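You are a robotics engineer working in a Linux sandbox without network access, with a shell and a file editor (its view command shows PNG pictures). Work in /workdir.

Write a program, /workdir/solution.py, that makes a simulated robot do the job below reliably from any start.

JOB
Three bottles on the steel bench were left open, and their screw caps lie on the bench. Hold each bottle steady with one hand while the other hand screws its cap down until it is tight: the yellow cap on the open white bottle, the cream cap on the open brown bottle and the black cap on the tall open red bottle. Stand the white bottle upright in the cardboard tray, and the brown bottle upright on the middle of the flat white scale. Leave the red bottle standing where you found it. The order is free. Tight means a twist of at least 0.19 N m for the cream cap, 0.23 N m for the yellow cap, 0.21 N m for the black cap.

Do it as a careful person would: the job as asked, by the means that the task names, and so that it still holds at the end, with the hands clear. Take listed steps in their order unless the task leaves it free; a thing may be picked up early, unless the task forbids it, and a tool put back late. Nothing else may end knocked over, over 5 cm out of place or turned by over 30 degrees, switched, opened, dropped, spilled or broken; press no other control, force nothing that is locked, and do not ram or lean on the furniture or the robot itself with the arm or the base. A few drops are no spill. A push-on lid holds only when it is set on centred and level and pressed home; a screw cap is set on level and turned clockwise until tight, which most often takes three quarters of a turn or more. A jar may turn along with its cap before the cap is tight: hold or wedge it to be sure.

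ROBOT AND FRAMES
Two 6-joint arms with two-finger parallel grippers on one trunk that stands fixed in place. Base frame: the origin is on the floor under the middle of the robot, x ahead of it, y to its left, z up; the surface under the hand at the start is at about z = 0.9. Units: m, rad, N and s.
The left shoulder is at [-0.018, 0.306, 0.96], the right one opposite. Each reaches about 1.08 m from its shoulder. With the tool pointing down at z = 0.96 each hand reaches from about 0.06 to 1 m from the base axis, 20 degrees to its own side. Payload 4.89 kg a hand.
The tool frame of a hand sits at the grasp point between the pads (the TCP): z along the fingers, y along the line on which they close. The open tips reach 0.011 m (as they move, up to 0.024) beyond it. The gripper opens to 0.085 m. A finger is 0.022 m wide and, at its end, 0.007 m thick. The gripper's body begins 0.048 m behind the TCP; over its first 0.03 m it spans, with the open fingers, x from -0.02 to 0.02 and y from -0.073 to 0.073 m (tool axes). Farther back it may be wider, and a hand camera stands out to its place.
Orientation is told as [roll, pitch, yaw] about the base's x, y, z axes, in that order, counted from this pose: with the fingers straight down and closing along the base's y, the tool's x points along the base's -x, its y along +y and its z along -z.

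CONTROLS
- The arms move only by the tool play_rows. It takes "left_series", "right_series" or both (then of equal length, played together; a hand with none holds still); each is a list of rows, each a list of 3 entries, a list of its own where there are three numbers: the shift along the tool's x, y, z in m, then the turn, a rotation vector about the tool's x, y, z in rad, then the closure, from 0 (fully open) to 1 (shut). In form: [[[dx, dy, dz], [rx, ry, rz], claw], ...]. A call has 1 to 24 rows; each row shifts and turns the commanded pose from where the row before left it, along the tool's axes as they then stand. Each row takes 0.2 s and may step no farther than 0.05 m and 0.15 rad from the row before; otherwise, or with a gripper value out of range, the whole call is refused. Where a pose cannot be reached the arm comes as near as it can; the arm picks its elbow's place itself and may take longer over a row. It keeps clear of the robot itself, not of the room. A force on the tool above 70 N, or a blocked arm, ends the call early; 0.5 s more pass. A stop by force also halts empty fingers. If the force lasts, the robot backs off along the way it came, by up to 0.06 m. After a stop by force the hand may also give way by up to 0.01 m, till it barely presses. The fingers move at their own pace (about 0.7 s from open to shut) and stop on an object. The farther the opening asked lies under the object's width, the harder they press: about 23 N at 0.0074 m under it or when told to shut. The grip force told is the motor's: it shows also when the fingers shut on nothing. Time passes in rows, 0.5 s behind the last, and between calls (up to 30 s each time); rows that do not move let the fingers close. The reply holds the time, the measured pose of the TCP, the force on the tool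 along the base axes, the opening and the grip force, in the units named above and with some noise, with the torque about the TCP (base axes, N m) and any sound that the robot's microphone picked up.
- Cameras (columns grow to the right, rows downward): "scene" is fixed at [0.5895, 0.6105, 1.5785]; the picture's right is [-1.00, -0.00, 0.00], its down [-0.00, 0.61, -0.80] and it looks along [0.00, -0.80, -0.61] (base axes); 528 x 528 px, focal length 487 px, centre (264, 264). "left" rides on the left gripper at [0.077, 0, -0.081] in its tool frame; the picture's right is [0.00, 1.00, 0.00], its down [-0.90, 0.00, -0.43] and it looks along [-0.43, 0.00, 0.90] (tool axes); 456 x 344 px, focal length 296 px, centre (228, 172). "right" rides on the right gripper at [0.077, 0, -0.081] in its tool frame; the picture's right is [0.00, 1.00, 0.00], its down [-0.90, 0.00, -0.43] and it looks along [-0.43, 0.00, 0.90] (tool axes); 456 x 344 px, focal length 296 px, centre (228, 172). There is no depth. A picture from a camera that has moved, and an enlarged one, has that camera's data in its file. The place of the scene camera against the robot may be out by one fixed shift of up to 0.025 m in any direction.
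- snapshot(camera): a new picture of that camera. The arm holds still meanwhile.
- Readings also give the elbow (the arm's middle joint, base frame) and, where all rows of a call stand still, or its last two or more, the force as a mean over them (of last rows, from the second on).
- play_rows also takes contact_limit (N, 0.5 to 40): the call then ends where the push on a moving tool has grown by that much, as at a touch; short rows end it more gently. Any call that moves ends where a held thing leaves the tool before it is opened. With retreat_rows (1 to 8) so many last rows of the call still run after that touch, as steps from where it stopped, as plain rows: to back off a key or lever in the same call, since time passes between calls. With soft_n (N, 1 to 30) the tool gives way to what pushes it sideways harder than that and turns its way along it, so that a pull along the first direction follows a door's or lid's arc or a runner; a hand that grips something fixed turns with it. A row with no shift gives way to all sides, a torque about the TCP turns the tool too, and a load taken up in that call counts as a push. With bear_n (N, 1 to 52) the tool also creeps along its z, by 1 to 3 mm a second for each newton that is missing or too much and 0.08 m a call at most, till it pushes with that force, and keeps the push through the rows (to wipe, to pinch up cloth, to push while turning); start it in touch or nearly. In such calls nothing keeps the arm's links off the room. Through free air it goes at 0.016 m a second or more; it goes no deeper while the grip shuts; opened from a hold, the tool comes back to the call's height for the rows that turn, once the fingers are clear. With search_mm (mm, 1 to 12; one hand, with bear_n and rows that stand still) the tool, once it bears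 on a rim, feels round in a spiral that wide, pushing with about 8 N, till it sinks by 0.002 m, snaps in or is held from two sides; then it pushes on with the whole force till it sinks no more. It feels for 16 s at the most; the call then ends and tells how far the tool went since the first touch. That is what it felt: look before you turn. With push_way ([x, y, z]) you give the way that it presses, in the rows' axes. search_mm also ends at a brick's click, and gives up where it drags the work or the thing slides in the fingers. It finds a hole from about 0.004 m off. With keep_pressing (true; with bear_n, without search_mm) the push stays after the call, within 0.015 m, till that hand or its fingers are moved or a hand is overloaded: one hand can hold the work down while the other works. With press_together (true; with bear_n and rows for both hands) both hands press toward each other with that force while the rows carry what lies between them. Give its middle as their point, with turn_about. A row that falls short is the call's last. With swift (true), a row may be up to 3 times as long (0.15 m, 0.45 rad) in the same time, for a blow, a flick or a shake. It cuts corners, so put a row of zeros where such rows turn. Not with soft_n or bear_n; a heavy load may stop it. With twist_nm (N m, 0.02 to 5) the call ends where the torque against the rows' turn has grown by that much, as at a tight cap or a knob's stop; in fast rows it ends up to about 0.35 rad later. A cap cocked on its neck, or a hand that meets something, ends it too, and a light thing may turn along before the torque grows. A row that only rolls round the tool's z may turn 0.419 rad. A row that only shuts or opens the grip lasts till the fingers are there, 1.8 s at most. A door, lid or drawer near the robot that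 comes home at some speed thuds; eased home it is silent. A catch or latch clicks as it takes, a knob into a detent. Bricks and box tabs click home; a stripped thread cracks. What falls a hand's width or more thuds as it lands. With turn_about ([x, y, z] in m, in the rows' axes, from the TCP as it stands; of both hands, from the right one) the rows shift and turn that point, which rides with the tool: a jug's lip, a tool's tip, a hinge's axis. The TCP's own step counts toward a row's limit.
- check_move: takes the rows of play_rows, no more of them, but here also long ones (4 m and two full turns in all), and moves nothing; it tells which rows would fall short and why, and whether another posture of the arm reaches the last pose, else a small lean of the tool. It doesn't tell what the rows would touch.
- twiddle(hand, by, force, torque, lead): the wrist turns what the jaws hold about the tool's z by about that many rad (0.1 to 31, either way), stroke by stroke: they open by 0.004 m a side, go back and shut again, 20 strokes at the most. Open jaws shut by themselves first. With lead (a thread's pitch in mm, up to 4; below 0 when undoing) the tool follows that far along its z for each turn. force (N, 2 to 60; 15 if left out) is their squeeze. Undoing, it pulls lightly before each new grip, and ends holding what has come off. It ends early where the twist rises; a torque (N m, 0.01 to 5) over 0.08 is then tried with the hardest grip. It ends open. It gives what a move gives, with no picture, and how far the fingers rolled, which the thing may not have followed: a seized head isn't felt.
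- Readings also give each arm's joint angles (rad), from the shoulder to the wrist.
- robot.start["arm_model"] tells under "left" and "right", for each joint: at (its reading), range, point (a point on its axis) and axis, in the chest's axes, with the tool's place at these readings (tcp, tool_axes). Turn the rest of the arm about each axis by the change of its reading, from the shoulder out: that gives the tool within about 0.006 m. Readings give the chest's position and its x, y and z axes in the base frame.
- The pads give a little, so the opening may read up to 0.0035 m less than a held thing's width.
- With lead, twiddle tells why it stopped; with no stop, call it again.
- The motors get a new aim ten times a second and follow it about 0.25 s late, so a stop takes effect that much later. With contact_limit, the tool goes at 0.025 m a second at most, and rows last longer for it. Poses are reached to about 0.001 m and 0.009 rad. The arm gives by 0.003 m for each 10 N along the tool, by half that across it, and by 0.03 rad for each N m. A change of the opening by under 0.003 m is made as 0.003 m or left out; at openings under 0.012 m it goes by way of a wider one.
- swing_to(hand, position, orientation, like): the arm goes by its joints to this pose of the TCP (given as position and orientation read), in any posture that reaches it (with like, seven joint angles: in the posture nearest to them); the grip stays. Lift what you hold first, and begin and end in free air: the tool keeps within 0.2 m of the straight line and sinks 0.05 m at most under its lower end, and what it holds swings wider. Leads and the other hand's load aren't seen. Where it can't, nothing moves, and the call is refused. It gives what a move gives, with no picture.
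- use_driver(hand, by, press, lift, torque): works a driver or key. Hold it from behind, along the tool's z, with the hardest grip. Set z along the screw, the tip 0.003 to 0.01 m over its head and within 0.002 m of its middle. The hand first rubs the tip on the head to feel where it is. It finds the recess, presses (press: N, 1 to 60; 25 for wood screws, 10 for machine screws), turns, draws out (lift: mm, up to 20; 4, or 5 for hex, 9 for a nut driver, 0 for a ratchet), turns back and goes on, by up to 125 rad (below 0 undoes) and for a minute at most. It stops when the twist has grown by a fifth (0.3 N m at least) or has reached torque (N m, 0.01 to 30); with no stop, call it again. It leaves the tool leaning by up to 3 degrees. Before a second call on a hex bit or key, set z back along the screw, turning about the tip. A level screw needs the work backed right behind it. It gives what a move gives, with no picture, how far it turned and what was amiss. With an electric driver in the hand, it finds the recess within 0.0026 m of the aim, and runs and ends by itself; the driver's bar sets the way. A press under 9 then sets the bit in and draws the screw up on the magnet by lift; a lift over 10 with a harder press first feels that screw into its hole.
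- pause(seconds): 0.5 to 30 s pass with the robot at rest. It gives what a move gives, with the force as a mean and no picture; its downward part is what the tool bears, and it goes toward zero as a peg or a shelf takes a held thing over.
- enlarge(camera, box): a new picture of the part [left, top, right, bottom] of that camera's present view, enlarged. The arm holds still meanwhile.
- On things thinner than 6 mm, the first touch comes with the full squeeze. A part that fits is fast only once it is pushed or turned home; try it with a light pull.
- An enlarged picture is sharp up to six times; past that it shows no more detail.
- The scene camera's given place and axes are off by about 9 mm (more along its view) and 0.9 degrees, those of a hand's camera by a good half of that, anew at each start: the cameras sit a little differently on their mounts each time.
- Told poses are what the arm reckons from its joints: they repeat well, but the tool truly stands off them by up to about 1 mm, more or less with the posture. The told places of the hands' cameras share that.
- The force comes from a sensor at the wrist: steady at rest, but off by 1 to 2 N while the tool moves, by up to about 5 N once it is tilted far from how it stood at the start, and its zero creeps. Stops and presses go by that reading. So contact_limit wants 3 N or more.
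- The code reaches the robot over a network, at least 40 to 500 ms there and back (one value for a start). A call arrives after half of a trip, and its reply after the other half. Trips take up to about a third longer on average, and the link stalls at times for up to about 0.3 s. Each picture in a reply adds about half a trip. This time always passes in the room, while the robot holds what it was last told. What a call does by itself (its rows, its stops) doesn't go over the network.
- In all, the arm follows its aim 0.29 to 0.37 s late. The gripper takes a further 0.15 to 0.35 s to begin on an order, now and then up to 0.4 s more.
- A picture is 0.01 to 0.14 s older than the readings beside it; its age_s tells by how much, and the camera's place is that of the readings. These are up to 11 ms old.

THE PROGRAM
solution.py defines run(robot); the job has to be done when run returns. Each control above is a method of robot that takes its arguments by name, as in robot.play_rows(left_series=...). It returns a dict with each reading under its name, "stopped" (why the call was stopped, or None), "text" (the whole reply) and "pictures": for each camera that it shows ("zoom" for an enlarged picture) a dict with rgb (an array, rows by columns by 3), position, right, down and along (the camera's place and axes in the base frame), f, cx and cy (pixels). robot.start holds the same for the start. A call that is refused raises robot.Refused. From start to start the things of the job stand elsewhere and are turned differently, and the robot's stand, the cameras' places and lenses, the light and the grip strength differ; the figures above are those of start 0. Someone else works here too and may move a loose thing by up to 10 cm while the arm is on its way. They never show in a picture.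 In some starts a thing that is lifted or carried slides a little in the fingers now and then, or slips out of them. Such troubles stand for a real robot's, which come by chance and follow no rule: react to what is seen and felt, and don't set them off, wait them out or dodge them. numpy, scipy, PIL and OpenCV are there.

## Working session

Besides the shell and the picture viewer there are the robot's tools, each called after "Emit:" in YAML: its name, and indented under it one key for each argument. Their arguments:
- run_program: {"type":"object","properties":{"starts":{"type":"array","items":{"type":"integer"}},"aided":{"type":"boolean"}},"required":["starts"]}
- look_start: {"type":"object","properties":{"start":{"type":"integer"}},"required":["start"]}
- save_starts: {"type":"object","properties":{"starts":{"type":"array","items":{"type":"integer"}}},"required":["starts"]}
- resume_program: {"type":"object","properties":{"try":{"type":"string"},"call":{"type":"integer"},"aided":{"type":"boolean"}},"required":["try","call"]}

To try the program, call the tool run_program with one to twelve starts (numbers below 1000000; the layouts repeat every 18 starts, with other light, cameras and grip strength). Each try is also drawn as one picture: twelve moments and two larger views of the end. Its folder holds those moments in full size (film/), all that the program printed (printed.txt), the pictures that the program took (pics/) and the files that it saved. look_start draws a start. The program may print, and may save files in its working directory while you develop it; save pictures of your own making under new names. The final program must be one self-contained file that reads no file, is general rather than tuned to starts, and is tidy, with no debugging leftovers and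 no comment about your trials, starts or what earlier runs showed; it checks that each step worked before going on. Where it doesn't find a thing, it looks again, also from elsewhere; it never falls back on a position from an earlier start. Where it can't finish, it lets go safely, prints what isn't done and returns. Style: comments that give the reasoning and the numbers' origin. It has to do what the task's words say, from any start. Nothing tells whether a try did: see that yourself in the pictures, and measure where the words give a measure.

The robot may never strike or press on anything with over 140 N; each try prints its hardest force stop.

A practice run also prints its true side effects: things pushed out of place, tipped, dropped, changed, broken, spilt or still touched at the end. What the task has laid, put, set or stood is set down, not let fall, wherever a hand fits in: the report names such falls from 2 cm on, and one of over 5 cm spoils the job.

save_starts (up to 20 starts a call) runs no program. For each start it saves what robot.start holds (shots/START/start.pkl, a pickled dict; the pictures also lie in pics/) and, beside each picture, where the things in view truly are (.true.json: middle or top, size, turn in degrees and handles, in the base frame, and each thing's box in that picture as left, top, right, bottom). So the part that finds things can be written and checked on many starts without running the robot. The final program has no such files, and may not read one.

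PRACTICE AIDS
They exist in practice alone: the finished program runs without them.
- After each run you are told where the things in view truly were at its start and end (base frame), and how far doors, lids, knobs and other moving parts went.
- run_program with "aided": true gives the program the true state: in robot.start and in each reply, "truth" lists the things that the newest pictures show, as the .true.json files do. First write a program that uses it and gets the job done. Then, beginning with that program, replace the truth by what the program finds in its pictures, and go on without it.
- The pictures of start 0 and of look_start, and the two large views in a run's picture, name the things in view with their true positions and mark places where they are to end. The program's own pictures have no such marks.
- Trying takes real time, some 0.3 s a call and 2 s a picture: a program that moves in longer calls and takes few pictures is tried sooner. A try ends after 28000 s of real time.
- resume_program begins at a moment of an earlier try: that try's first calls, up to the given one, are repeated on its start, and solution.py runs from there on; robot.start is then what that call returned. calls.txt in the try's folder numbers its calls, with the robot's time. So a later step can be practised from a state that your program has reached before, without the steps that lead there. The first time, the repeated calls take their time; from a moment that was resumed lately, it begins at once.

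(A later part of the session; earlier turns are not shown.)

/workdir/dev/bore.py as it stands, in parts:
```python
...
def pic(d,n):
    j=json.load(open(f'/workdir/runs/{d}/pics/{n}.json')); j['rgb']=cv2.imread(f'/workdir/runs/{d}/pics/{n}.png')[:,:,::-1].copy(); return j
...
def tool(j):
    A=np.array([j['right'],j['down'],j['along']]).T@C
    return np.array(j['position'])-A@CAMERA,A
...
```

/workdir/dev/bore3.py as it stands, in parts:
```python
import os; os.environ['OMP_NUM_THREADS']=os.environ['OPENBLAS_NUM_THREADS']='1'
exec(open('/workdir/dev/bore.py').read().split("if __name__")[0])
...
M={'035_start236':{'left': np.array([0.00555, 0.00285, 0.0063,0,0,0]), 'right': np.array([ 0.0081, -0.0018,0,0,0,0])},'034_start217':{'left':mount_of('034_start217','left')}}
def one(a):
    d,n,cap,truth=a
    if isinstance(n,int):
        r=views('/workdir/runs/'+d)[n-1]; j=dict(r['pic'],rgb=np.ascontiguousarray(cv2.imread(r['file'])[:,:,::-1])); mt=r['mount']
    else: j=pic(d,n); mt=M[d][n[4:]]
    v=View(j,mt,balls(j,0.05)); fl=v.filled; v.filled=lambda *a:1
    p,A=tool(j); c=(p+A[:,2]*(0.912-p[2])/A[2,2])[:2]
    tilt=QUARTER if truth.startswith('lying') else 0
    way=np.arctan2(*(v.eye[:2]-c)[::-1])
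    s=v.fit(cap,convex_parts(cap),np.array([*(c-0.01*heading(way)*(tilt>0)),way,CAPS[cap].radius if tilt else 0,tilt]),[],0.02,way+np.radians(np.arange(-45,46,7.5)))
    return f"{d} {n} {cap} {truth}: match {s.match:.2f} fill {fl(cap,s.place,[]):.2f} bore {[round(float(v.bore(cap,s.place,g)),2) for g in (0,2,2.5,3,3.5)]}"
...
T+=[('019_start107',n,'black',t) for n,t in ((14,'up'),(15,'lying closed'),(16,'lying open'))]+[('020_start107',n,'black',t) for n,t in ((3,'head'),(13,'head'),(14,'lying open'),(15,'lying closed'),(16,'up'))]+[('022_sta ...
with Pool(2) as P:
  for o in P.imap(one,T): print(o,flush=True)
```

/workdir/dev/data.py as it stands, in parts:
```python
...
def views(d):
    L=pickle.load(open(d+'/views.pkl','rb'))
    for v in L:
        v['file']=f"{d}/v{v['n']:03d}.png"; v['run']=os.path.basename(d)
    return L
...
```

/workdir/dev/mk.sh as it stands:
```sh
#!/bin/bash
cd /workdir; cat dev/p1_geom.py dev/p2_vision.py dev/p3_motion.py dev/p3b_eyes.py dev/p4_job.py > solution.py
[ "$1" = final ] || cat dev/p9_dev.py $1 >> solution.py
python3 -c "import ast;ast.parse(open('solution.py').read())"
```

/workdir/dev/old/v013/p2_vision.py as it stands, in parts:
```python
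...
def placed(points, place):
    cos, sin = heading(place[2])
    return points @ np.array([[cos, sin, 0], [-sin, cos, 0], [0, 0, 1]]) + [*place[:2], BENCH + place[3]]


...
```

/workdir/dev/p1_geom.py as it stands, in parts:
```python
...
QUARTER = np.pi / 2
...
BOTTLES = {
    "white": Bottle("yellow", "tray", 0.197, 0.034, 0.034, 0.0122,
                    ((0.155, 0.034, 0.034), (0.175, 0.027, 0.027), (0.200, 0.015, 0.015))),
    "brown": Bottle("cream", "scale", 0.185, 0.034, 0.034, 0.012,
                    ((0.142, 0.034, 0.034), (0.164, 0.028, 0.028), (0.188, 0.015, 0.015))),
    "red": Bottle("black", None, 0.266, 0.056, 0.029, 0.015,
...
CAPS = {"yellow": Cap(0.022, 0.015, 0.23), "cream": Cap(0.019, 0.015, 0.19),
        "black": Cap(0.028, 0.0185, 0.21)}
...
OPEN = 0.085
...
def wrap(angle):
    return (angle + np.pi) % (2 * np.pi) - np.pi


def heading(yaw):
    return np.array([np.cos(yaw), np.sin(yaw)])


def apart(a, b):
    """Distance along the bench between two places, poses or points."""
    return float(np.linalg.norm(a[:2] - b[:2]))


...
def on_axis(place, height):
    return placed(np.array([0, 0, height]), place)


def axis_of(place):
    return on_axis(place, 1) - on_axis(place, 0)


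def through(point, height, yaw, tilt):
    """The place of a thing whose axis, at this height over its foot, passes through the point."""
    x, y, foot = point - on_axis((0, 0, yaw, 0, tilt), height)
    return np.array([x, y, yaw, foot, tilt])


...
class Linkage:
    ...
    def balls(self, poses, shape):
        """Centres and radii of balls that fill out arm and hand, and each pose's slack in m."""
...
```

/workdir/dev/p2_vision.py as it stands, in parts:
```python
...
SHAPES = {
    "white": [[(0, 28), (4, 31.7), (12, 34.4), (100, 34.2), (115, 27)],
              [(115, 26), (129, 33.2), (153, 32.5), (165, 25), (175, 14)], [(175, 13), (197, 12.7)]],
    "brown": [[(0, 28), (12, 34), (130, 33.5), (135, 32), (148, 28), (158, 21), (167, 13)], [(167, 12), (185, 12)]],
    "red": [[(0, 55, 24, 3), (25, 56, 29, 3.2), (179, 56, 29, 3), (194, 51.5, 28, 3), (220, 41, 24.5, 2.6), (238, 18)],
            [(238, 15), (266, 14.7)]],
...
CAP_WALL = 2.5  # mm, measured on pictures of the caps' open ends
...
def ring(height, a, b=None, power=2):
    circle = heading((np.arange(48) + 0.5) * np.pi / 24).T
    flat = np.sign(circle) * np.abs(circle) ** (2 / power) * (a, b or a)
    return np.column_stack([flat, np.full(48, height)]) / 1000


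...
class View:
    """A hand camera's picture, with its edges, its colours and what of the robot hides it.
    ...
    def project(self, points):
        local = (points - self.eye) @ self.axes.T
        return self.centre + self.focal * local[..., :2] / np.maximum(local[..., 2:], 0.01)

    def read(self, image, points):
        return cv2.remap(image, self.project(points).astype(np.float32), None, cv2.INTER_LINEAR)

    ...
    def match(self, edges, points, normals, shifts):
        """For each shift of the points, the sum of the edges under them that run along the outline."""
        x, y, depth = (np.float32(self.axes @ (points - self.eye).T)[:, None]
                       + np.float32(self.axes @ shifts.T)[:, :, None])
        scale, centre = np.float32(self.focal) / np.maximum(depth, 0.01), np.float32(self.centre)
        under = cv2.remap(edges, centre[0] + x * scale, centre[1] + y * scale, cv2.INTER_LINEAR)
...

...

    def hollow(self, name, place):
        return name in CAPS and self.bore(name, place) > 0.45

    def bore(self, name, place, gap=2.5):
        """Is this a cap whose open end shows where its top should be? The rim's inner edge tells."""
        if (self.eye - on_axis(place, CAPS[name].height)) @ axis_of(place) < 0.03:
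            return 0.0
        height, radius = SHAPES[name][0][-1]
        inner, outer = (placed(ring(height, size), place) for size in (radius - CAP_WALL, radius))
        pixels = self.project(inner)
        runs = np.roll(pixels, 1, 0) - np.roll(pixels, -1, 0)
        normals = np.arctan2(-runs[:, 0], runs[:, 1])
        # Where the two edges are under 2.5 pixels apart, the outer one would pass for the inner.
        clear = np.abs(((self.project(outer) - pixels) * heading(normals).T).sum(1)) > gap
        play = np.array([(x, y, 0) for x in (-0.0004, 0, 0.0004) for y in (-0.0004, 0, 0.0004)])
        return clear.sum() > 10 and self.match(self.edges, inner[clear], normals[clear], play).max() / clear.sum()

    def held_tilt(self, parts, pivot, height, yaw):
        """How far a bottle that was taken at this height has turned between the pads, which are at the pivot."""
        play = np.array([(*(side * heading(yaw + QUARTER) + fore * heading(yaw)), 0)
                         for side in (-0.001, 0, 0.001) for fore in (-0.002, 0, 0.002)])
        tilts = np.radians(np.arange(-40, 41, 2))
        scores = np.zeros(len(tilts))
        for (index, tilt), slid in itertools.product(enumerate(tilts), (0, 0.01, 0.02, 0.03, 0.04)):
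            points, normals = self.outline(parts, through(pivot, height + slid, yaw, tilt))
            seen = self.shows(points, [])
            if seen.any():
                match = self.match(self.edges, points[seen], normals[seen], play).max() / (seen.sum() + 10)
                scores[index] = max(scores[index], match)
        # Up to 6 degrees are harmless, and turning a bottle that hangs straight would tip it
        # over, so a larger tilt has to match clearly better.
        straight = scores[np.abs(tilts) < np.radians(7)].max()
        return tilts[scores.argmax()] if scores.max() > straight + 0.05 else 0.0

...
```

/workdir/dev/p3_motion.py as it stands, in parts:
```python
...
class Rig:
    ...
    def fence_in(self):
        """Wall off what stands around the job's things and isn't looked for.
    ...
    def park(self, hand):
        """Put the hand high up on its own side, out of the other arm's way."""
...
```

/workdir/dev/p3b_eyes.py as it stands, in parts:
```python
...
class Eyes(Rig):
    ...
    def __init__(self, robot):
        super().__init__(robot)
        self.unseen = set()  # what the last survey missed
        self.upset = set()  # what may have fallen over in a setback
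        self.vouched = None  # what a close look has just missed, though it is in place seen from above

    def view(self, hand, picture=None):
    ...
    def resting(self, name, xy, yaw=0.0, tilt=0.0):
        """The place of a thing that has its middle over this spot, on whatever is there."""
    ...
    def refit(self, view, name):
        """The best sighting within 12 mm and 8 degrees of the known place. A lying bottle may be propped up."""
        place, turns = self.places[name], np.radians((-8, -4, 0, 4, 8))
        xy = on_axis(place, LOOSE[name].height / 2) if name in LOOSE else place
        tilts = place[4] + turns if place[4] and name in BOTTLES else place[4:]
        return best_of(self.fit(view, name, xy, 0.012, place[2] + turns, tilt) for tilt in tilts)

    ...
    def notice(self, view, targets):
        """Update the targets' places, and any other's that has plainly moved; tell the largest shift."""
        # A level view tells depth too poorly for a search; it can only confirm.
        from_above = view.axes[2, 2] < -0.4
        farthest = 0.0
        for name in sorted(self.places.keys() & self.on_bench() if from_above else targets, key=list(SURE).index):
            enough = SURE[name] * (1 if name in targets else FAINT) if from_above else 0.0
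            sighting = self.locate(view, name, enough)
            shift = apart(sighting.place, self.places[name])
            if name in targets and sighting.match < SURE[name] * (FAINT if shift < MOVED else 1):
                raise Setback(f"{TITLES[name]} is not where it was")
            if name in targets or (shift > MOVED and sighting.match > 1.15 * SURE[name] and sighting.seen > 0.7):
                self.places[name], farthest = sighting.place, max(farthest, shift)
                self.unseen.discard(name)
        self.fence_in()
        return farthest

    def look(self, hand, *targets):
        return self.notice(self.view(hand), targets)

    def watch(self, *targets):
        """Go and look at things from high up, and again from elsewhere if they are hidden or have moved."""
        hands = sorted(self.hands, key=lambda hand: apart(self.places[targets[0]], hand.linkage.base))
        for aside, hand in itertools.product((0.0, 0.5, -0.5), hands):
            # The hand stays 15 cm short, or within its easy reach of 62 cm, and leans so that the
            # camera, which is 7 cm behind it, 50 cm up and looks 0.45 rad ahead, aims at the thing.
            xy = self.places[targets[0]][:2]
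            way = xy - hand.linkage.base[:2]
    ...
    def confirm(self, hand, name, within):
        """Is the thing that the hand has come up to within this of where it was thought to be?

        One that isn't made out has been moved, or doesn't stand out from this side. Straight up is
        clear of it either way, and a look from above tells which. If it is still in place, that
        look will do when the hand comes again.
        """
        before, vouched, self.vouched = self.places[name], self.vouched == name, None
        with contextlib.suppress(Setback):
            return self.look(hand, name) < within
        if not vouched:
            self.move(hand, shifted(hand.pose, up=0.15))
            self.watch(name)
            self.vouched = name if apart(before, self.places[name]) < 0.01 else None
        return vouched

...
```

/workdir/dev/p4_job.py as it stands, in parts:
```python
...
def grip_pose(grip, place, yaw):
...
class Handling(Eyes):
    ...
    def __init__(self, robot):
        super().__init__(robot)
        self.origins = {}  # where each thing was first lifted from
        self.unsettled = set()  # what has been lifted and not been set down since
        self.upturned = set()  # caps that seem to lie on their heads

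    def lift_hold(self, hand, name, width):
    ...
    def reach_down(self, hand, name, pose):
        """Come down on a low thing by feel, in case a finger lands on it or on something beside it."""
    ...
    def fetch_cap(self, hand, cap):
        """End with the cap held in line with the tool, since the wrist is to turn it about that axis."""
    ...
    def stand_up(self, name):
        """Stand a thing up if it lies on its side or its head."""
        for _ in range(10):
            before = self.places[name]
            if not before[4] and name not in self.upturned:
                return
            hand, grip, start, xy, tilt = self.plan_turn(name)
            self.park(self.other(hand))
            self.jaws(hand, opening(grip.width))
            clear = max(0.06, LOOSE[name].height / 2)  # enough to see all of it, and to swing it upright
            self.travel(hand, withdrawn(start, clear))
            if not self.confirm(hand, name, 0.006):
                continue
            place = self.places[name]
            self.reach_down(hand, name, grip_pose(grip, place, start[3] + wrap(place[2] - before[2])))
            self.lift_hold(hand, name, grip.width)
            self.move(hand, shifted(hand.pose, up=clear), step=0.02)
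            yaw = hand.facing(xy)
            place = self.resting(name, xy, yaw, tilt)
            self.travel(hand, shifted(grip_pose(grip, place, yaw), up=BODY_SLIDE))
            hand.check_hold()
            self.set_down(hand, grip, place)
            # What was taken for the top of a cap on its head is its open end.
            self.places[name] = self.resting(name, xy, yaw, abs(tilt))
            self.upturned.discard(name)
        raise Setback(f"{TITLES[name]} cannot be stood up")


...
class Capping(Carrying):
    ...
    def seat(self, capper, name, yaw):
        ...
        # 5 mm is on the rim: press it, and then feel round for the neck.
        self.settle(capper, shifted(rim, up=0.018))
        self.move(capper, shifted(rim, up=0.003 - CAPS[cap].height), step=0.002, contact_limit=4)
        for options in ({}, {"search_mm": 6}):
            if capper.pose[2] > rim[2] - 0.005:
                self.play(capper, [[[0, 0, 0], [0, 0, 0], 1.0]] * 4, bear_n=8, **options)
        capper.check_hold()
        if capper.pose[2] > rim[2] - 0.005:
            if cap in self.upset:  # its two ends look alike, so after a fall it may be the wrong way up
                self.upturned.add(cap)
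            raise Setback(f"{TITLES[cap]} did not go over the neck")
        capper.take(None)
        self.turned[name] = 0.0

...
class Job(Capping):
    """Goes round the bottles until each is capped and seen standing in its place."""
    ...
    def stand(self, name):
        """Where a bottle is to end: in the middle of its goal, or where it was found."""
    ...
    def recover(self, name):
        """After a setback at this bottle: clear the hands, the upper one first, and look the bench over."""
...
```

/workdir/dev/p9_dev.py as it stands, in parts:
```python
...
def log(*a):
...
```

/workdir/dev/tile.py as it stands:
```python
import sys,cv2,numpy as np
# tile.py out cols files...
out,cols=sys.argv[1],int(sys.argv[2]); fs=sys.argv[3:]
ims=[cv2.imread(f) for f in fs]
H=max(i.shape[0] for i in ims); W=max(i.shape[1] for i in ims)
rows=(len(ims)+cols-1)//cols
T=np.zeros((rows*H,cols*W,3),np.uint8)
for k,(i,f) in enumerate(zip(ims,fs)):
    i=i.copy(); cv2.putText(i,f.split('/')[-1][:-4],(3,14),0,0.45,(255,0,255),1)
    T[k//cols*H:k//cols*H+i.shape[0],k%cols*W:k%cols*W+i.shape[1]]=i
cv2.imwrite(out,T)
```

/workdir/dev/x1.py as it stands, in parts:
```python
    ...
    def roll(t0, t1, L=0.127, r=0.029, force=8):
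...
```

```bash
cd /workdir && python3 - <<'E'
def sub(f,a,b):
    s=open(f).read(); assert s.count(a)==1,(f,a,s.count(a)); open(f,'w').write(s.replace(a,b))
s=open('dev/p2_vision.py').read()
a=s.index('    def hollow(self'); b=s.index('    def held_tilt(self')
s=s[:a]+'''    def hollow(self, name, place):
        """Is this a cap whose open end shows where its top should be? The inner edge of the rim tells."""
        if name not in CAPS or (self.eye - on_axis(place, CAPS[name].height)) @ axis_of(place) < 0.03:
            return False
        height, radius = SHAPES[name][0][-1]
        inner, outer = (placed(ring(height, size), place) for size in (radius - CAP_WALL, radius))
        pixels = self.project(inner)
        runs = np.roll(pixels, 1, 0) - np.roll(pixels, -1, 0)
        normals = np.arctan2(-runs[:, 0], runs[:, 1])
        # Where the two edges are under 2.5 pixels apart, the outer one would pass for the inner.
        # Elsewhere a closed end matches by 0.3 at most, and an open one seen from above by twice that.
        clear = np.abs(((self.project(outer) - pixels) * heading(normals).T).sum(1)) > 2.5
        play = np.array([(x, y, 0) for x in (-0.0004, 0, 0.0004) for y in (-0.0004, 0, 0.0004)])
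        return clear.sum() > 10 and self.match(self.edges, inner[clear], normals[clear], play).max() > 0.4 * clear.sum()

'''+s[b:]
open('dev/p2_vision.py','w').write(s)

f='dev/p3b_eyes.py'
sub(f,'''        self.upset = set()  # what may have fallen over in a setback
''','''        self.upset = set()  # what may have fallen over in a setback
        self.upturned = set()  # caps that stand on their heads
''')
sub(f,'''        """The best sighting within 12 mm and 8 degrees of the known place. A lying bottle may be propped up."""
''','''        """The best sighting within 12 mm and 8 degrees of the known place.

        A lying bottle may be propped up, and a cap that seemed from afar to lie may stand.
        """
''')
sub(f,'''if place[4] and name in BOTTLES else place[4:]
''','''if place[4] and name in BOTTLES else {place[4], 0.0}
''')
sub(f,'''                self.unseen.discard(name)
        self.fence_in()
        return farthest
''','''                self.unseen.discard(name)
                if name in self.upset and view.hollow(name, sighting.place):
                    self.swap_ends(name)
        self.fence_in()
        return farthest

    def swap_ends(self, cap):
        """Note that what was taken for a cap's top is its open end."""
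        place = self.places[cap]
        if place[4]:
            self.places[cap] = through(on_axis(place, CAPS[cap].height), 0.0, place[2] + np.pi, place[4])
        else:
            self.upturned.add(cap)
''')
sub(f,'''        One that isn't made out has been moved, or doesn't stand out from this side. Straight up is
''','''        It also has to stand or lie as it was thought to, within 18 degrees: only that grip has
        been checked for room, and on its way to another the hand could swing into the bench.
        One that isn't made out has been moved, or doesn't stand out from this side. Straight up is
''')
sub(f,'''        before, vouched, self.vouched = self.places[name], self.vouched == name, None
        with contextlib.suppress(Setback):
            return self.look(hand, name) < within
''','''        before, upturned = self.places[name], name in self.upturned
        vouched, self.vouched = self.vouched == name, None
        with contextlib.suppress(Setback):
            return (self.look(hand, name) < within and axis_of(before) @ axis_of(self.places[name]) > 0.95
                    and upturned == (name in self.upturned))
''')
f='dev/p4_job.py'
sub(f,'''        self.upturned = set()  # caps that seem to lie on their heads
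''','')
sub(f,'''            self.reach_down(hand, name, grip_pose(grip, place, start[3] + wrap(place[2] - before[2])))
''','''            turn = wrap(place[2] - before[2]) if place[4] else 0.0
            self.reach_down(hand, name, grip_pose(grip, place, start[3] + turn))
''')
sub(f,'''  # its two ends look alike, so after a fall it may be the wrong way up''','''  # after a fall it may be the wrong way up without that having shown''')
E
cat > dev/bore4.py <<'E'
import os; os.environ['OMP_NUM_THREADS']=os.environ['OPENBLAS_NUM_THREADS']='1'
src=open('/workdir/dev/bore3.py').read()
exec(src.split('def one')[0]); exec(src[src.index("T=[("):src.index("with Pool")])
def one(a):
    d,n,cap,truth=a
    if isinstance(n,int):
        r=views('/workdir/runs/'+d)[n-1]; j=dict(r['pic'],rgb=np.ascontiguousarray(cv2.imread(r['file'])[:,:,::-1])); mt=r['mount']
    else: j=pic(d,n); mt=M[d][n[4:]]
    v=View(j,mt,balls(j,0.05)); p,A=tool(j); c=(p+A[:,2]*(0.912-p[2])/A[2,2])[:2]; way=np.arctan2(*(v.eye[:2]-c)[::-1]); out=[]
    for tilt in (0.0,QUARTER):
        J=Job(R); J.upset={cap}; J.places={cap:J.resting(cap,c,way,tilt)}; J.fence=[(9,9,0,1,1,0,2)]*3; J.fence_in=lambda:None
        try:
            J.notice(v,[cap]); q=J.places[cap]
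            out.append(('lying '+('top to camera' if np.cos(q[2]-way)>0 else 'mouth to camera') if q[4] else 'head' if J.upturned else 'up')+f" {apart(on_axis(q,CAPS[cap].height/2),c)*1e3:.0f}mm")
        except Setback as s: out.append('MISSED')
    return f"{d[:3]} {n} {cap} [{truth}] thought standing -> {out[0]} | thought lying -> {out[1]}"
with Pool(2) as P:
  for o in P.imap(one,T): print(o,flush=True)
E
time python3 dev/bore4.py
```

```text
035 119_right cream [up] thought standing -> up 1mm | thought lying -> up 1mm
035 721_right cream [up] thought standing -> up 1mm | thought lying -> up 1mm
035 152_right cream [head] thought standing -> head 4mm | thought lying -> head 4mm
035 161_right cream [head] thought standing -> head 2mm | thought lying -> head 2mm
035 309_right cream [head] thought standing -> head 2mm | thought lying -> head 2mm
035 313_right cream [head] thought standing -> head 7mm | thought lying -> head 7mm
035 331_right cream [head] thought standing -> head 4mm | thought lying -> head 4mm
035 342_right cream [head] thought standing -> head 5mm | thought lying -> head 5mm
035 429_right cream [head] thought standing -> head 3mm | thought lying -> head 3mm
035 549_right cream [head] thought standing -> head 1mm | thought lying -> head 1mm
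035 607_right cream [head] thought standing -> head 4mm | thought lying -> head 4mm
035 641_right cream [head] thought standing -> head 5mm | thought lying -> head 5mm
035 387_right cream [lying open] thought standing -> lying mouth to camera 9mm | thought lying -> lying top to camera 9mm
035 511_right cream [lying open] thought standing -> lying mouth to camera 5mm | thought lying -> lying mouth to camera 6mm
035 680_right cream [lying open] thought standing -> lying mouth to camera 5mm | thought lying -> lying mouth to camera 5mm
035 411_left cream [lying open] thought standing -> lying mouth to camera 1mm | thought lying -> lying top to camera 1mm
035 531_left cream [lying open] thought standing -> lying mouth to camera 2mm | thought lying -> lying top to camera 2mm
035 405_right cream [lying closed] thought standing -> lying mouth to camera 64mm | thought lying -> lying top to camera 7mm
035 525_right cream [lying closed] thought standing -> lying mouth to camera 63mm | thought lying -> lying top to camera 6mm
035 694_right cream [lying closed] thought standing -> lying mouth to camera 4mm | thought lying -> lying top to camera 4mm
035 707_right cream [lying closed] thought standing -> lying top to camera 2mm | thought lying -> lying top to camera 2mm
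034 023_left yellow [up] thought standing -> up 4mm | thought lying -> up 4mm
034 279_left yellow [up] thought standing -> up 2mm | thought lying -> up 2mm
034 069_left yellow [head] thought standing -> head 1mm | thought lying -> head 1mm
034 249_left yellow [head] thought standing -> head 3mm | thought lying -> head 3mm
034 051_left yellow [lying open] thought standing -> lying mouth to camera 4mm | thought lying -> lying top to camera 4mm
034 265_left yellow [lying closed] thought standing -> lying mouth to camera 1mm | thought lying -> lying top to camera 1mm
026 7 yellow [up] thought standing -> up 1mm | thought lying -> up 1mm
026 41 yellow [up] thought standing -> up 0mm | thought lying -> up 0mm
026 22 yellow [head] thought standing -> head 1mm | thought lying -> head 1mm
026 38 yellow [head] thought standing -> head 6mm | thought lying -> head 6mm
026 39 yellow [lying open] thought standing -> lying mouth to camera 7mm | thought lying -> lying mouth to camera 8mm
026 40 yellow [lying closed] thought standing -> lying top to camera 3mm | thought lying -> lying top to camera 3mm
019 14 black [up] thought standing -> up 4mm | thought lying -> up 4mm
019 15 black [lying closed] thought standing -> lying mouth to camera 2mm | thought lying -> lying top to camera 2mm
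019 16 black [lying open] thought standing -> lying mouth to camera 3mm | thought lying -> lying mouth to camera 3mm
020 3 black [head] thought standing -> head 7mm | thought lying -> head 7mm
020 13 black [head] thought standing -> head 4mm | thought lying -> head 4mm
020 14 black [lying open] thought standing -> lying mouth to camera 1mm | thought lying -> lying mouth to camera 1mm
020 15 black [lying closed] thought standing -> lying mouth to camera 16mm | thought lying -> lying top to camera 4mm
020 16 black [up] thought standing -> up 1mm | thought lying -> up 1mm
022 25 black [up] thought standing -> up 3mm | thought lying -> up 3mm
022 34 black [up] thought standing -> up 9mm | thought lying -> up 9mm
022 35 black [up] thought standing -> up 3mm | thought lying -> up 3mm
real	0m18.461s
user	0m29.957s
sys	0m1.158s
```

```bash
cd /workdir && cat > dev/s236.py <<'E'

def run(robot):
    job = Job(robot)
    job.places = {k: np.array(p, float) for k, p in dict(white=(0.887, 0.044, 0, 0.004, 0), brown=(0.677, -0.111, 0, 0, 0), red=(0.596, -0.331, 0, 0, 0),
        tray=(0.889, 0.045, np.radians(75), 0, 0), scale=(0.834, -0.26, 0, 0, 0), cream=(0.402, -0.398, 0, 0, 0), yellow=(0.5, 0.09, 0, 0, 0), black=(0.48, -0.33, 0, 0, 0)).items()}
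    job.turned = {"white": 7.5, "red": 7.5}; job.tight = {"white", "red"}; job.origins = {"cream": np.array([0.5, -0.13, 0, 0, 0])}; job.unsettled = {"cream"}
    for h, m in zip(job.hands, ([0.00555, 0.00285, 0.0063], [0.0081, -0.0018, 0])):
        h.mount[:3] = m; h.claw = float(np.clip(1 - h.width / OPEN, 0, 1))
    job.fence_in()
    job.recover("brown")
    job.hands[1].calibrated = True
    job.park(job.hands[0])
    job.fetch_cap(job.hands[1], "cream")
    job.view(job.hands[1])
    log("END upturned", job.upturned, "calls", N[0])
E
dev/mk.sh dev/s236.py && python3 -m pyflakes dev/p1_geom.py 2>/dev/null | head -3
```

```text
(no output)
```

Emit:
resume_program:
  try: "035_start236"
  call: 300

```text
start 236: the program crashed; ended at 725 s after 64 calls; force stops 1, the hardest at 80 N; side effects: none; picture: runs/037_start236/film.png
truly, at the start (base frame, m): fabric whitener bottle middle [0.629, 0.095, 0.998], turned -157.0 degrees; pine disinfectant bottle middle [0.677, -0.11, 0.992], turned 108.0 degrees; red floor cleaner bottle middle [0.596, -0.33, 1.033], turned 0.0 degrees; display tray top [0.889, 0.045, 0.904], turned 75.0 degrees; kitchen scale pan top [0.834, -0.26, 0.918], turned -90.0 degrees; black cap middle [0.48, -0.33, 0.914], turned -90.0 degrees; yellow cap middle [0.5, 0.09, 0.911], turned -90.0 degrees; cream cap middle [0.5, -0.13, 0.909], turned -90.0 degrees
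truly, at the end (base frame, m): fabric whitener bottle middle [0.887, 0.044, 1.002], turned -144.0 degrees; pine disinfectant bottle middle [0.677, -0.111, 0.992], turned 107.0 degrees; red floor cleaner bottle middle [0.596, -0.331, 1.033], turned 0.0 degrees; display tray top [0.889, 0.045, 0.904], turned 75.0 degrees; kitchen scale pan top [0.834, -0.26, 0.918], turned -90.0 degrees; cream cap middle [0.499, -0.122, 0.91], turned 170.0 degrees; black cap middle [0.596, -0.331, 1.156], turned 32.0 degrees; kitchen scale tare button middle [0.73, -0.315, 0.919], slid to -0.0 (shut 0.0, open 0.002); kitchen scale middle [0.816, -0.26, 0.909], turned -90.0 degrees; top bench drawer middle [0.54, 0.157, 0.744], slid to 0.0 (shut 0.0, open 0.4); cardboard display tray middle [0.889, 0.045, 0.927], turned 75.0 degrees
truly, parts that move: kitchen scale tare button slides from 0 (shut) to 2 (open) mm: -0 at the start, -0 to -0 on the way, -0 at the end; left cupboard door turns from 0 (shut) to 100 (open) degrees: 0 at the start, 0 to 0 on the way, 0 at the end; top bench drawer slides from 0 (shut) to 400 (open) mm: 0 at the start, 0 to 0 on the way, 0 at the end
Traceback (most recent call last):
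  File "solution.py", line 1843, in run
    job.fetch_cap(job.hands[1], "cream")
    ~~~~~~~~~~~~~^^^^^^^^^^^^^^^^^^^^^^^
  File "solution.py", line 1207, in fetch_cap
    grip = self.pick_cap(hand, cap)
  File "solution.py", line 1793, in w
    r = fn(self, *a, **k)
  File "solution.py", line 1179, in pick_cap
    self.stand_up(cap)
    ~~~~~~~~~~~~~^^^^^
  File "solution.py", line 1277, in stand_up
    hand.check_hold()
    ~~~~~~~~~~~~~~~^^
  File "solution.py", line 650, in check_hold
    raise Setback(f"{TITLES[self.holds]} has left the fingers")
<run_path>.Setback: the cream cap has left the fingers
```

```bash
cd /workdir; d=$(ls -d runs/037*); cut -c1-230 $d/log.txt; python3 dev/tile.py dev/t.png 4 $(ls $d/v*.png | tail -8)
```

```text
   0.0 recover #0 brown
 606.5 ODD 1 right {}  [426.6, -446.1, 939.4, -1.211, -1.415] w 0.07 F [0.0, 0.5, -2.3] M -0.05 {'stops so far': '1, the hardest at 80 N'}
 607.8 ODD 2 right {}  [447.6, -502.5, 948.1, -1.213, -1.435] w 0.07 F [-0.5, 1.1, -2.5] M -0.1 {'stops so far': '1, the hardest at 80 N'}
 609.1 ODD 3 left {}  [379.0, 420.8, 1300.2, 0.002, -0.002] w 0.085 F [-0.1, 0.0, 0.4] M 0.0 {'stops so far': '1, the hardest at 80 N'}
 613.8 ODD 5 right {}  [380.7, -418.3, 1299.9, 0.002, -0.004] w 0.07 F [-0.7, -1.3, 0.1] M -0.01 {'stops so far': '1, the hardest at 80 N'}
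 615.0 ODD 6 right {}  [380.9, -418.5, 1299.7, 0.002, -0.004] w 0.085 F [-0.6, -0.9, 0.3] M -0.02 {'stops so far': '1, the hardest at 80 N'}
 615.0 survey #6
 620.6 ODD 9 right {}  [579.7, -221.4, 1342.1, 0.117, 0.002] w 0.085 F [-0.4, -1.4, -0.6] M 0.01 {'stops so far': '1, the hardest at 80 N'}
 634.5 ODD 12 left {}  [359.0, 219.9, 1340.2, 0.002, -0.002] w 0.085 F [0.4, 0.6, 0.0] M -0.02 {'stops so far': '1, the hardest at 80 N'}
 638.0 ODD 15 right {}  [361.9, -219.3, 1338.9, -0.002, -0.0] w 0.085 F [-0.3, -1.5, 0.2] M 0.0 {'stops so far': '1, the hardest at 80 N'}
 638.0   -> survey v4 {'white': ([0.88, 0.045, -0.0, 0.004, 0.0], ''), 'brown': ([0.682, -0.117, 0.0, 0.0, 0.0], ''), 'red': ([0.599, -0.333, 0.017, 0.0, 0.0], ''), 'tray': ([0.885, 0.044, 1.309, 0.0, 0.0], ''), 'scale': ([0.839, 
 653.8 ODD 18 left {}  [380.2, 420.1, 1300.4, -0.0, 0.002] w 0.085 F [-0.3, -0.2, 0.5] M -0.01 {'stops so far': '1, the hardest at 80 N'}
 653.8 pick_cap #18 right cream
 653.8 plan_turn #18 cream
 653.8   -> plan_turn right [0.016, 0.018, 0.785, 0.03] [0.414, -0.425, 0.928, -1.191, -0.785] [0.5, -0.13] 0.0
 656.2 ODD 19 right {}  [360.8, -219.2, 1339.1, -0.002, -0.0] w 0.05 F [0.0, -1.6, -0.7] M -0.02 {'stops so far': '1, the hardest at 80 N'}
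 660.2 ODD 21 right {}  [430.7, -464.5, 970.5, -1.187, -0.787] w 0.05 F [-0.1, -0.3, -1.1] M -0.06 {'stops so far': '1, the hardest at 80 N'}
 660.2   look v5 cream [0.402, -0.402, -1.191, 0.0, 0.0] shift 3.8 match 0.752 seen 1.0 err  cpu 0.4
 660.2 plan_turn #22 cream
 660.2   -> plan_turn right [0.016, 0.018, -0.785, 0.03] [0.409, -0.413, 0.929, -1.045, -0.785] [0.5, -0.13] -1.571
 661.7 ODD 23 right {}  [430.6, -464.4, 970.6, -1.187, -0.784] w 0.05 F [0.2, -0.8, -0.8] M -0.06 {'stops so far': '1, the hardest at 80 N'}
 663.7 ODD 25 right {}  [430.2, -449.9, 971.7, -1.049, -0.784] w 0.05 F [-0.3, -0.7, -1.9] M -0.12 {'stops so far': '1, the hardest at 80 N'}
 663.7   look v6 cream [0.403, -0.401, -1.191, 0.0, 0.0] shift 0.6 match 0.75 seen 1.0 err  cpu 0.2
 665.1 ODD 27 right {}  [422.3, -433.3, 954.5, -1.05, -0.786] w 0.05 F [-0.1, -0.8, -1.1] M -0.09 {'stops so far': '1, the hardest at 80 N'}
 666.0 ODD 28 right {}  [421.9, -434.4, 953.1, -1.04, -0.789] w 0.05 F [-0.4, -1.2, -1.0] M -0.13 {'stops so far': '1, the hardest at 80 N'}
 666.9 ODD 29 right {}  [421.9, -434.3, 953.2, -1.041, -0.783] w 0.05 F [-0.3, -0.8, -1.0] M -0.11 {'stops so far': '1, the hardest at 80 N'}
 669.0 ODD 30 right {'contact_limit': 8}  [408.9, -412.3, 930.2, -1.05, -0.785] w 0.05 F [-0.2, -0.8, -0.9] M -0.09 {'stops so far': '1, the hardest at 80 N'}
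 671.0 ODD 31 right {}  [409.0, -412.3, 930.2, -1.05, -0.785] w 0.029 F [0.3, -0.2, -0.2] M -0.03 {'stops so far': '1, the hardest at 80 N'}
 672.3 ODD 32 right {}  [408.8, -411.6, 989.5, -1.05, -0.785] w 0.029 F [0.4, -1.3, -1.6] M -0.09 {'stops so far': '1, the hardest at 80 N'}
 677.8 ODD 34 right {}  [482.0, -136.5, 974.1, 0.326, 0.785] w 0.029 F [-0.7, 1.4, 0.7] M -0.17 {'stops so far': '1, the hardest at 80 N'}
 681.0 ODD 35 right {'contact_limit': 5}  13 (right hand): the force on the tool changed by as much as was asked; the [483.0, -136.2, 930.9, 0.325, 0.785] w 0.029 F [-1.2, 0.6, 1.0] M -0.09 {'stops so far': '1, the hardest at 80 N
 681.0   -> haul slid 2.819
 682.5 ODD 36 right {}  [483.0, -136.2, 930.8, 0.325, 0.787] w 0.049 F [-1.3, 0.4, 0.1] M -0.07 {'stops so far': '1, the hardest at 80 N'}
 683.7 ODD 37 right {}  [442.1, -149.5, 973.1, 0.324, 0.785] w 0.049 F [-0.5, 1.1, 0.3] M -0.13 {'stops so far': '1, the hardest at 80 N'}
 683.7 plan_turn #37 cream
 683.7   -> plan_turn right [0.016, 0.018, 1.571, 0.03] [0.506, -0.128, 0.934, 0.326, 0.0] [0.472, -0.102] 1.571
 684.7 ODD 38 right {}  [442.2, -149.6, 972.9, 0.325, 0.785] w 0.049 F [-0.8, 1.4, 0.7] M -0.17 {'stops so far': '1, the hardest at 80 N'}
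 688.0 ODD 40 right {}  [506.6, -128.3, 994.5, 0.323, 0.0] w 0.049 F [-0.1, -0.5, 0.2] M 0.0 {'stops so far': '1, the hardest at 80 N'}
 688.0   look v7 cream [0.497, -0.136, 0.335, 0.015, 1.571] shift 7.0 match 0.703 seen 1.0 err  cpu 1.8
 688.0 plan_turn #41 cream
 688.0   -> plan_turn right [0.016, 0.018, 1.571, 0.03] [0.513, -0.13, 0.934, 0.335, 0.0] [0.472, -0.102] 1.571
 691.0 ODD 42 right {}  [506.5, -128.3, 994.6, 0.323, -0.0] w 0.049 F [-0.1, -0.9, 0.1] M 0.0 {'stops so far': '1, the hardest at 80 N'}
 692.9 ODD 44 right {}  [512.9, -130.1, 992.5, 0.339, 0.0] w 0.049 F [-0.9, -1.1, 0.3] M -0.01 {'stops so far': '1, the hardest at 80 N'}
 692.9   look v8 cream [0.497, -0.136, 0.326, 0.015, 1.571] shift 0.1 match 0.693 seen 1.0 err  cpu 1.7
 695.9 ODD 46 right {}  [512.2, -130.8, 968.7, 0.325, 0.0] w 0.049 F [-0.1, -1.3, 0.3] M 0.0 {'stops so far': '1, the hardest at 80 N'}
 698.1 ODD 47 right {'contact_limit': 8}  [512.4, -130.6, 933.6, 0.325, 0.0] w 0.049 F [-0.9, -1.8, 0.5] M -0.01 {'stops so far': '1, the hardest at 80 N'}
 699.6 ODD 48 right {}  [512.4, -130.6, 933.6, 0.325, 0.0] w 0.03 F [-0.8, -1.7, 0.3] M -0.01 {'stops so far': '1, the hardest at 80 N'}
 701.1 ODD 49 right {}  [512.4, -131.2, 993.9, 0.324, 0.0] w 0.03 F [-1.2, -1.8, -0.2] M -0.01 {'stops so far': '1, the hardest at 80 N'}
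 703.2 ODD 51 right {}  [477.7, -99.5, 978.4, 0.396, 0.006] w 0.03 F [0.1, -1.7, 0.0] M 0.0 {'stops so far': '1, the hardest at 80 N'}
 706.6 ODD 52 right {'contact_limit': 5}  14 (right hand): the force on the tool changed by as much as was asked; the [478.2, -99.2, 932.6, 0.396, 0.006] w 0.03 F [-0.6, -2.0, 1.5] M 0.0 {'stops so far': '1, the hardest at 80 N'}
 706.6   -> haul slid -0.9
 707.9 ODD 53 right {}  [478.2, -99.2, 932.6, 0.396, 0.006] w 0.05 F [-0.8, -1.9, 0.6] M 0.0 {'stops so far': '1, the hardest at 80 N'}
 709.3 ODD 54 right {}  [477.8, -99.4, 993.0, 0.396, 0.0] w 0.051 F [-0.6, -0.6, 0.3] M -0.02 {'stops so far': '1, the hardest at 80 N'}
 709.3 plan_turn #54 cream
 709.3   -> plan_turn right [0.016, 0.018, 0.785, 0.03] [0.49, -0.094, 0.928, 0.398, -0.785] [0.5, -0.13] 0.0
 710.2 ODD 55 right {}  [478.0, -99.4, 992.8, 0.396, -0.0] w 0.051 F [-0.6, -0.7, 0.6] M -0.02 {'stops so far': '1, the hardest at 80 N'}
 713.1 ODD 57 right {}  [528.3, -77.2, 970.5, 0.406, -0.782] w 0.051 F [-1.1, -2.2, -0.2] M -0.18 {'stops so far': '1, the hardest at 80 N'}
 713.1   look v9 cream [0.463, -0.103, 0.389, 0.015, 1.571] shift 2.1 match 0.679 seen 1.0 err  cpu 0.6
 715.0 ODD 59 right {}  [513.0, -83.2, 952.5, 0.387, -0.789] w 0.05 F [-1.1, -1.5, -1.2] M -0.1 {'stops so far': '1, the hardest at 80 N'}
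 717.1 ODD 60 right {'contact_limit': 8}  [490.1, -91.5, 928.5, 0.388, -0.785] w 0.05 F [-1.0, -2.0, -0.5] M -0.18 {'stops so far': '1, the hardest at 80 N'}
 719.2 ODD 61 right {}  [490.2, -91.5, 928.5, 0.388, -0.785] w 0.03 F [-1.3, -2.0, -0.2] M -0.16 {'stops so far': '1, the hardest at 80 N'}
 720.4 ODD 62 right {}  [489.8, -91.8, 987.6, 0.388, -0.787] w 0.03 F [-0.2, -1.1, -0.3] M -0.15 {'stops so far': '1, the hardest at 80 N'}
 725.0 ODD 64 right {}  12 (right hand): the held thing left the tool; the commanded pose is now th [487.6, -134.4, 974.8, 0.326, 0.791] w 0.0 F [-0.2, 1.3, 0.6] M -0.15 {'stops so far': '1, the hardest at 80 N'}
 725.0 SETBACK in pick_cap the cream cap has left the fingers
```

View /workdir/dev/t.png

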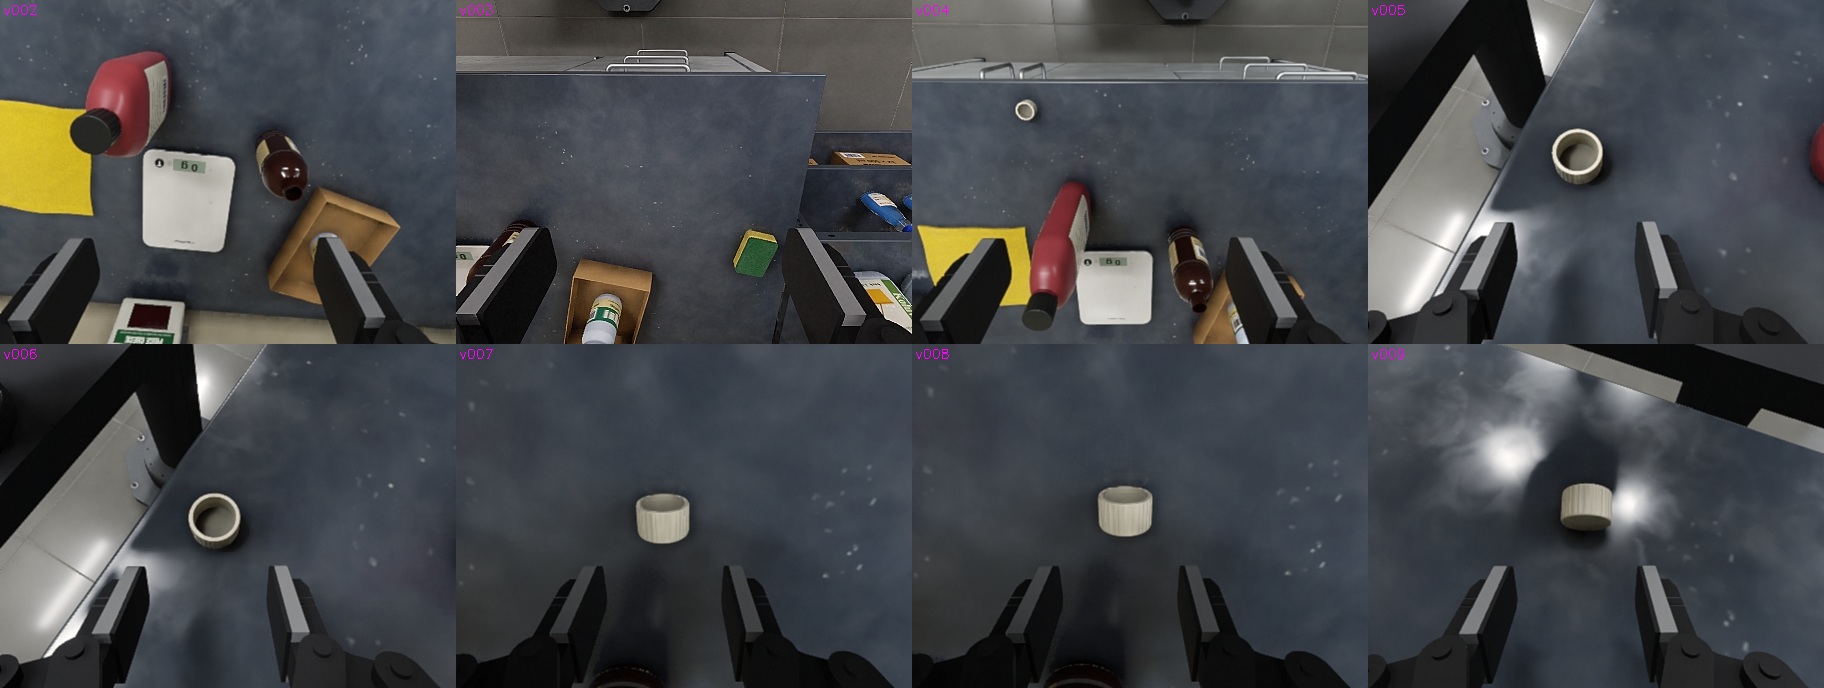

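```bash
cd /workdir && dev/mk.sh final && cp solution.py dev/old/final_v5.py && md5sum solution.py && diff dev/old/final_v4.py solution.py; awk 'length>120' solution.py | head; python3 -m pyflakes solution.py 2>&1 | head
```

```text
ba1237d03a77c08643793f173cfdf9f6  solution.py
108a109,112
> def axis_of(place):
>     return on_axis(place, 1) - on_axis(place, 0)
> 
> 
290a295
> CAP_WALL = 2.5  # mm, measured on pictures of the caps' open ends
408c413
<         if (self.eye - top[0]) @ (on_axis(place, 1) - on_axis(place, 0)) > 0.05:
---
>         if (self.eye - top[0]) @ axis_of(place) > 0.05:
494c499,503
<         """How much of the thing's colour there is where it would be. A lying bottle may show it at its foot only."""
---
>         """How much of the thing's colour there is where it would be.
> 
>         A lying thing may show it only toward its foot, and a cap on its head only on its rim, as
>         its inside is in shade.
>         """
495a505,509
>         patches = [discs, [(10, 30), (25, 30)] if name in BOTTLES else [(7, 15)]] if place[4] else [discs]
>         patches = [[(height, share * radius) for height, radius in patch for share in (0.3, 0.7)] for patch in patches]
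>         if self.hollow(name, place):
>             height, radius = SHAPES[name][0][-1]
>             patches.append([(height, radius - CAP_WALL / 2)])
497,499c511,512
<         for patch in [discs, [(10, 30), (25, 30)]] if place[4] and name in BOTTLES else [discs]:
<             points = placed(np.vstack([ring(height, share * radius)[::4] for height, radius in patch
<                                        for share in (0.3, 0.7)]), place)
---
>         for patch in patches:
>             points = placed(np.vstack([ring(*sizes)[::4] for sizes in patch]), place)
503a517,531
>     def hollow(self, name, place):
>         """Is this a cap whose open end shows where its top should be? The inner edge of the rim tells."""
>         if name not in CAPS or (self.eye - on_axis(place, CAPS[name].height)) @ axis_of(place) < 0.03:
>             return False
>         height, radius = SHAPES[name][0][-1]
>         inner, outer = (placed(ring(height, size), place) for size in (radius - CAP_WALL, radius))
>         pixels = self.project(inner)
>         runs = np.roll(pixels, 1, 0) - np.roll(pixels, -1, 0)
>         normals = np.arctan2(-runs[:, 0], runs[:, 1])
>         # Where the two edges are under 2.5 pixels apart, the outer one would pass for the inner.
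>         # Elsewhere a closed end matches by 0.3 at most, and an open one seen from above by twice that.
>         clear = np.abs(((self.project(outer) - pixels) * heading(normals).T).sum(1)) > 2.5
>         play = np.array([(x, y, 0) for x in (-0.0004, 0, 0.0004) for y in (-0.0004, 0, 0.0004)])
>         return clear.sum() > 10 and self.match(self.edges, inner[clear], normals[clear], play).max() > 0.4 * clear.sum()
> 
828a857
>         self.upturned = set()  # caps that stand on their heads
864c893,896
<         """The best sighting within 12 mm and 8 degrees of the known place. A lying bottle may be propped up."""
---
>         """The best sighting within 12 mm and 8 degrees of the known place.
> 
>         A lying bottle may be propped up, and a cap that seemed from afar to lie may stand.
>         """
867c899
<         tilts = place[4] + turns if place[4] and name in BOTTLES else place[4:]
---
>         tilts = place[4] + turns if place[4] and name in BOTTLES else {place[4], 0.0}
944a977,978
>                 if name in self.upset and view.hollow(name, sighting.place):
>                     self.swap_ends(name)
947a982,989
>     def swap_ends(self, cap):
>         """Note that what was taken for a cap's top is its open end."""
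>         place = self.places[cap]
>         if place[4]:
>             self.places[cap] = through(on_axis(place, CAPS[cap].height), 0.0, place[2] + np.pi, place[4])
>         else:
>             self.upturned.add(cap)
> 
969a1012,1013
>         It also has to stand or lie as it was thought to, within 18 degrees: only that grip has
>         been checked for room, and on its way to another the hand could swing into the bench.
974c1018,1019
<         before, vouched, self.vouched = self.places[name], self.vouched == name, None
---
>         before, upturned = self.places[name], name in self.upturned
>         vouched, self.vouched = self.vouched == name, None
976c1021,1022
<             return self.look(hand, name) < within
---
>             return (self.look(hand, name) < within and axis_of(before) @ axis_of(self.places[name]) > 0.95
>                     and upturned == (name in self.upturned))
1054d1099
<         self.upturned = set()  # caps that seem to lie on their heads
1225c1270,1271
<             self.reach_down(hand, name, grip_pose(grip, place, start[3] + wrap(place[2] - before[2])))
---
>             turn = wrap(place[2] - before[2]) if place[4] else 0.0
>             self.reach_down(hand, name, grip_pose(grip, place, start[3] + turn))
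1474c1520
<             if cap in self.upset:  # its two ends look alike, so after a fall it may be the wrong way up
---
>             if cap in self.upset:  # after a fall it may be the wrong way up without that having shown
python3.13: No module named pyflakes
```

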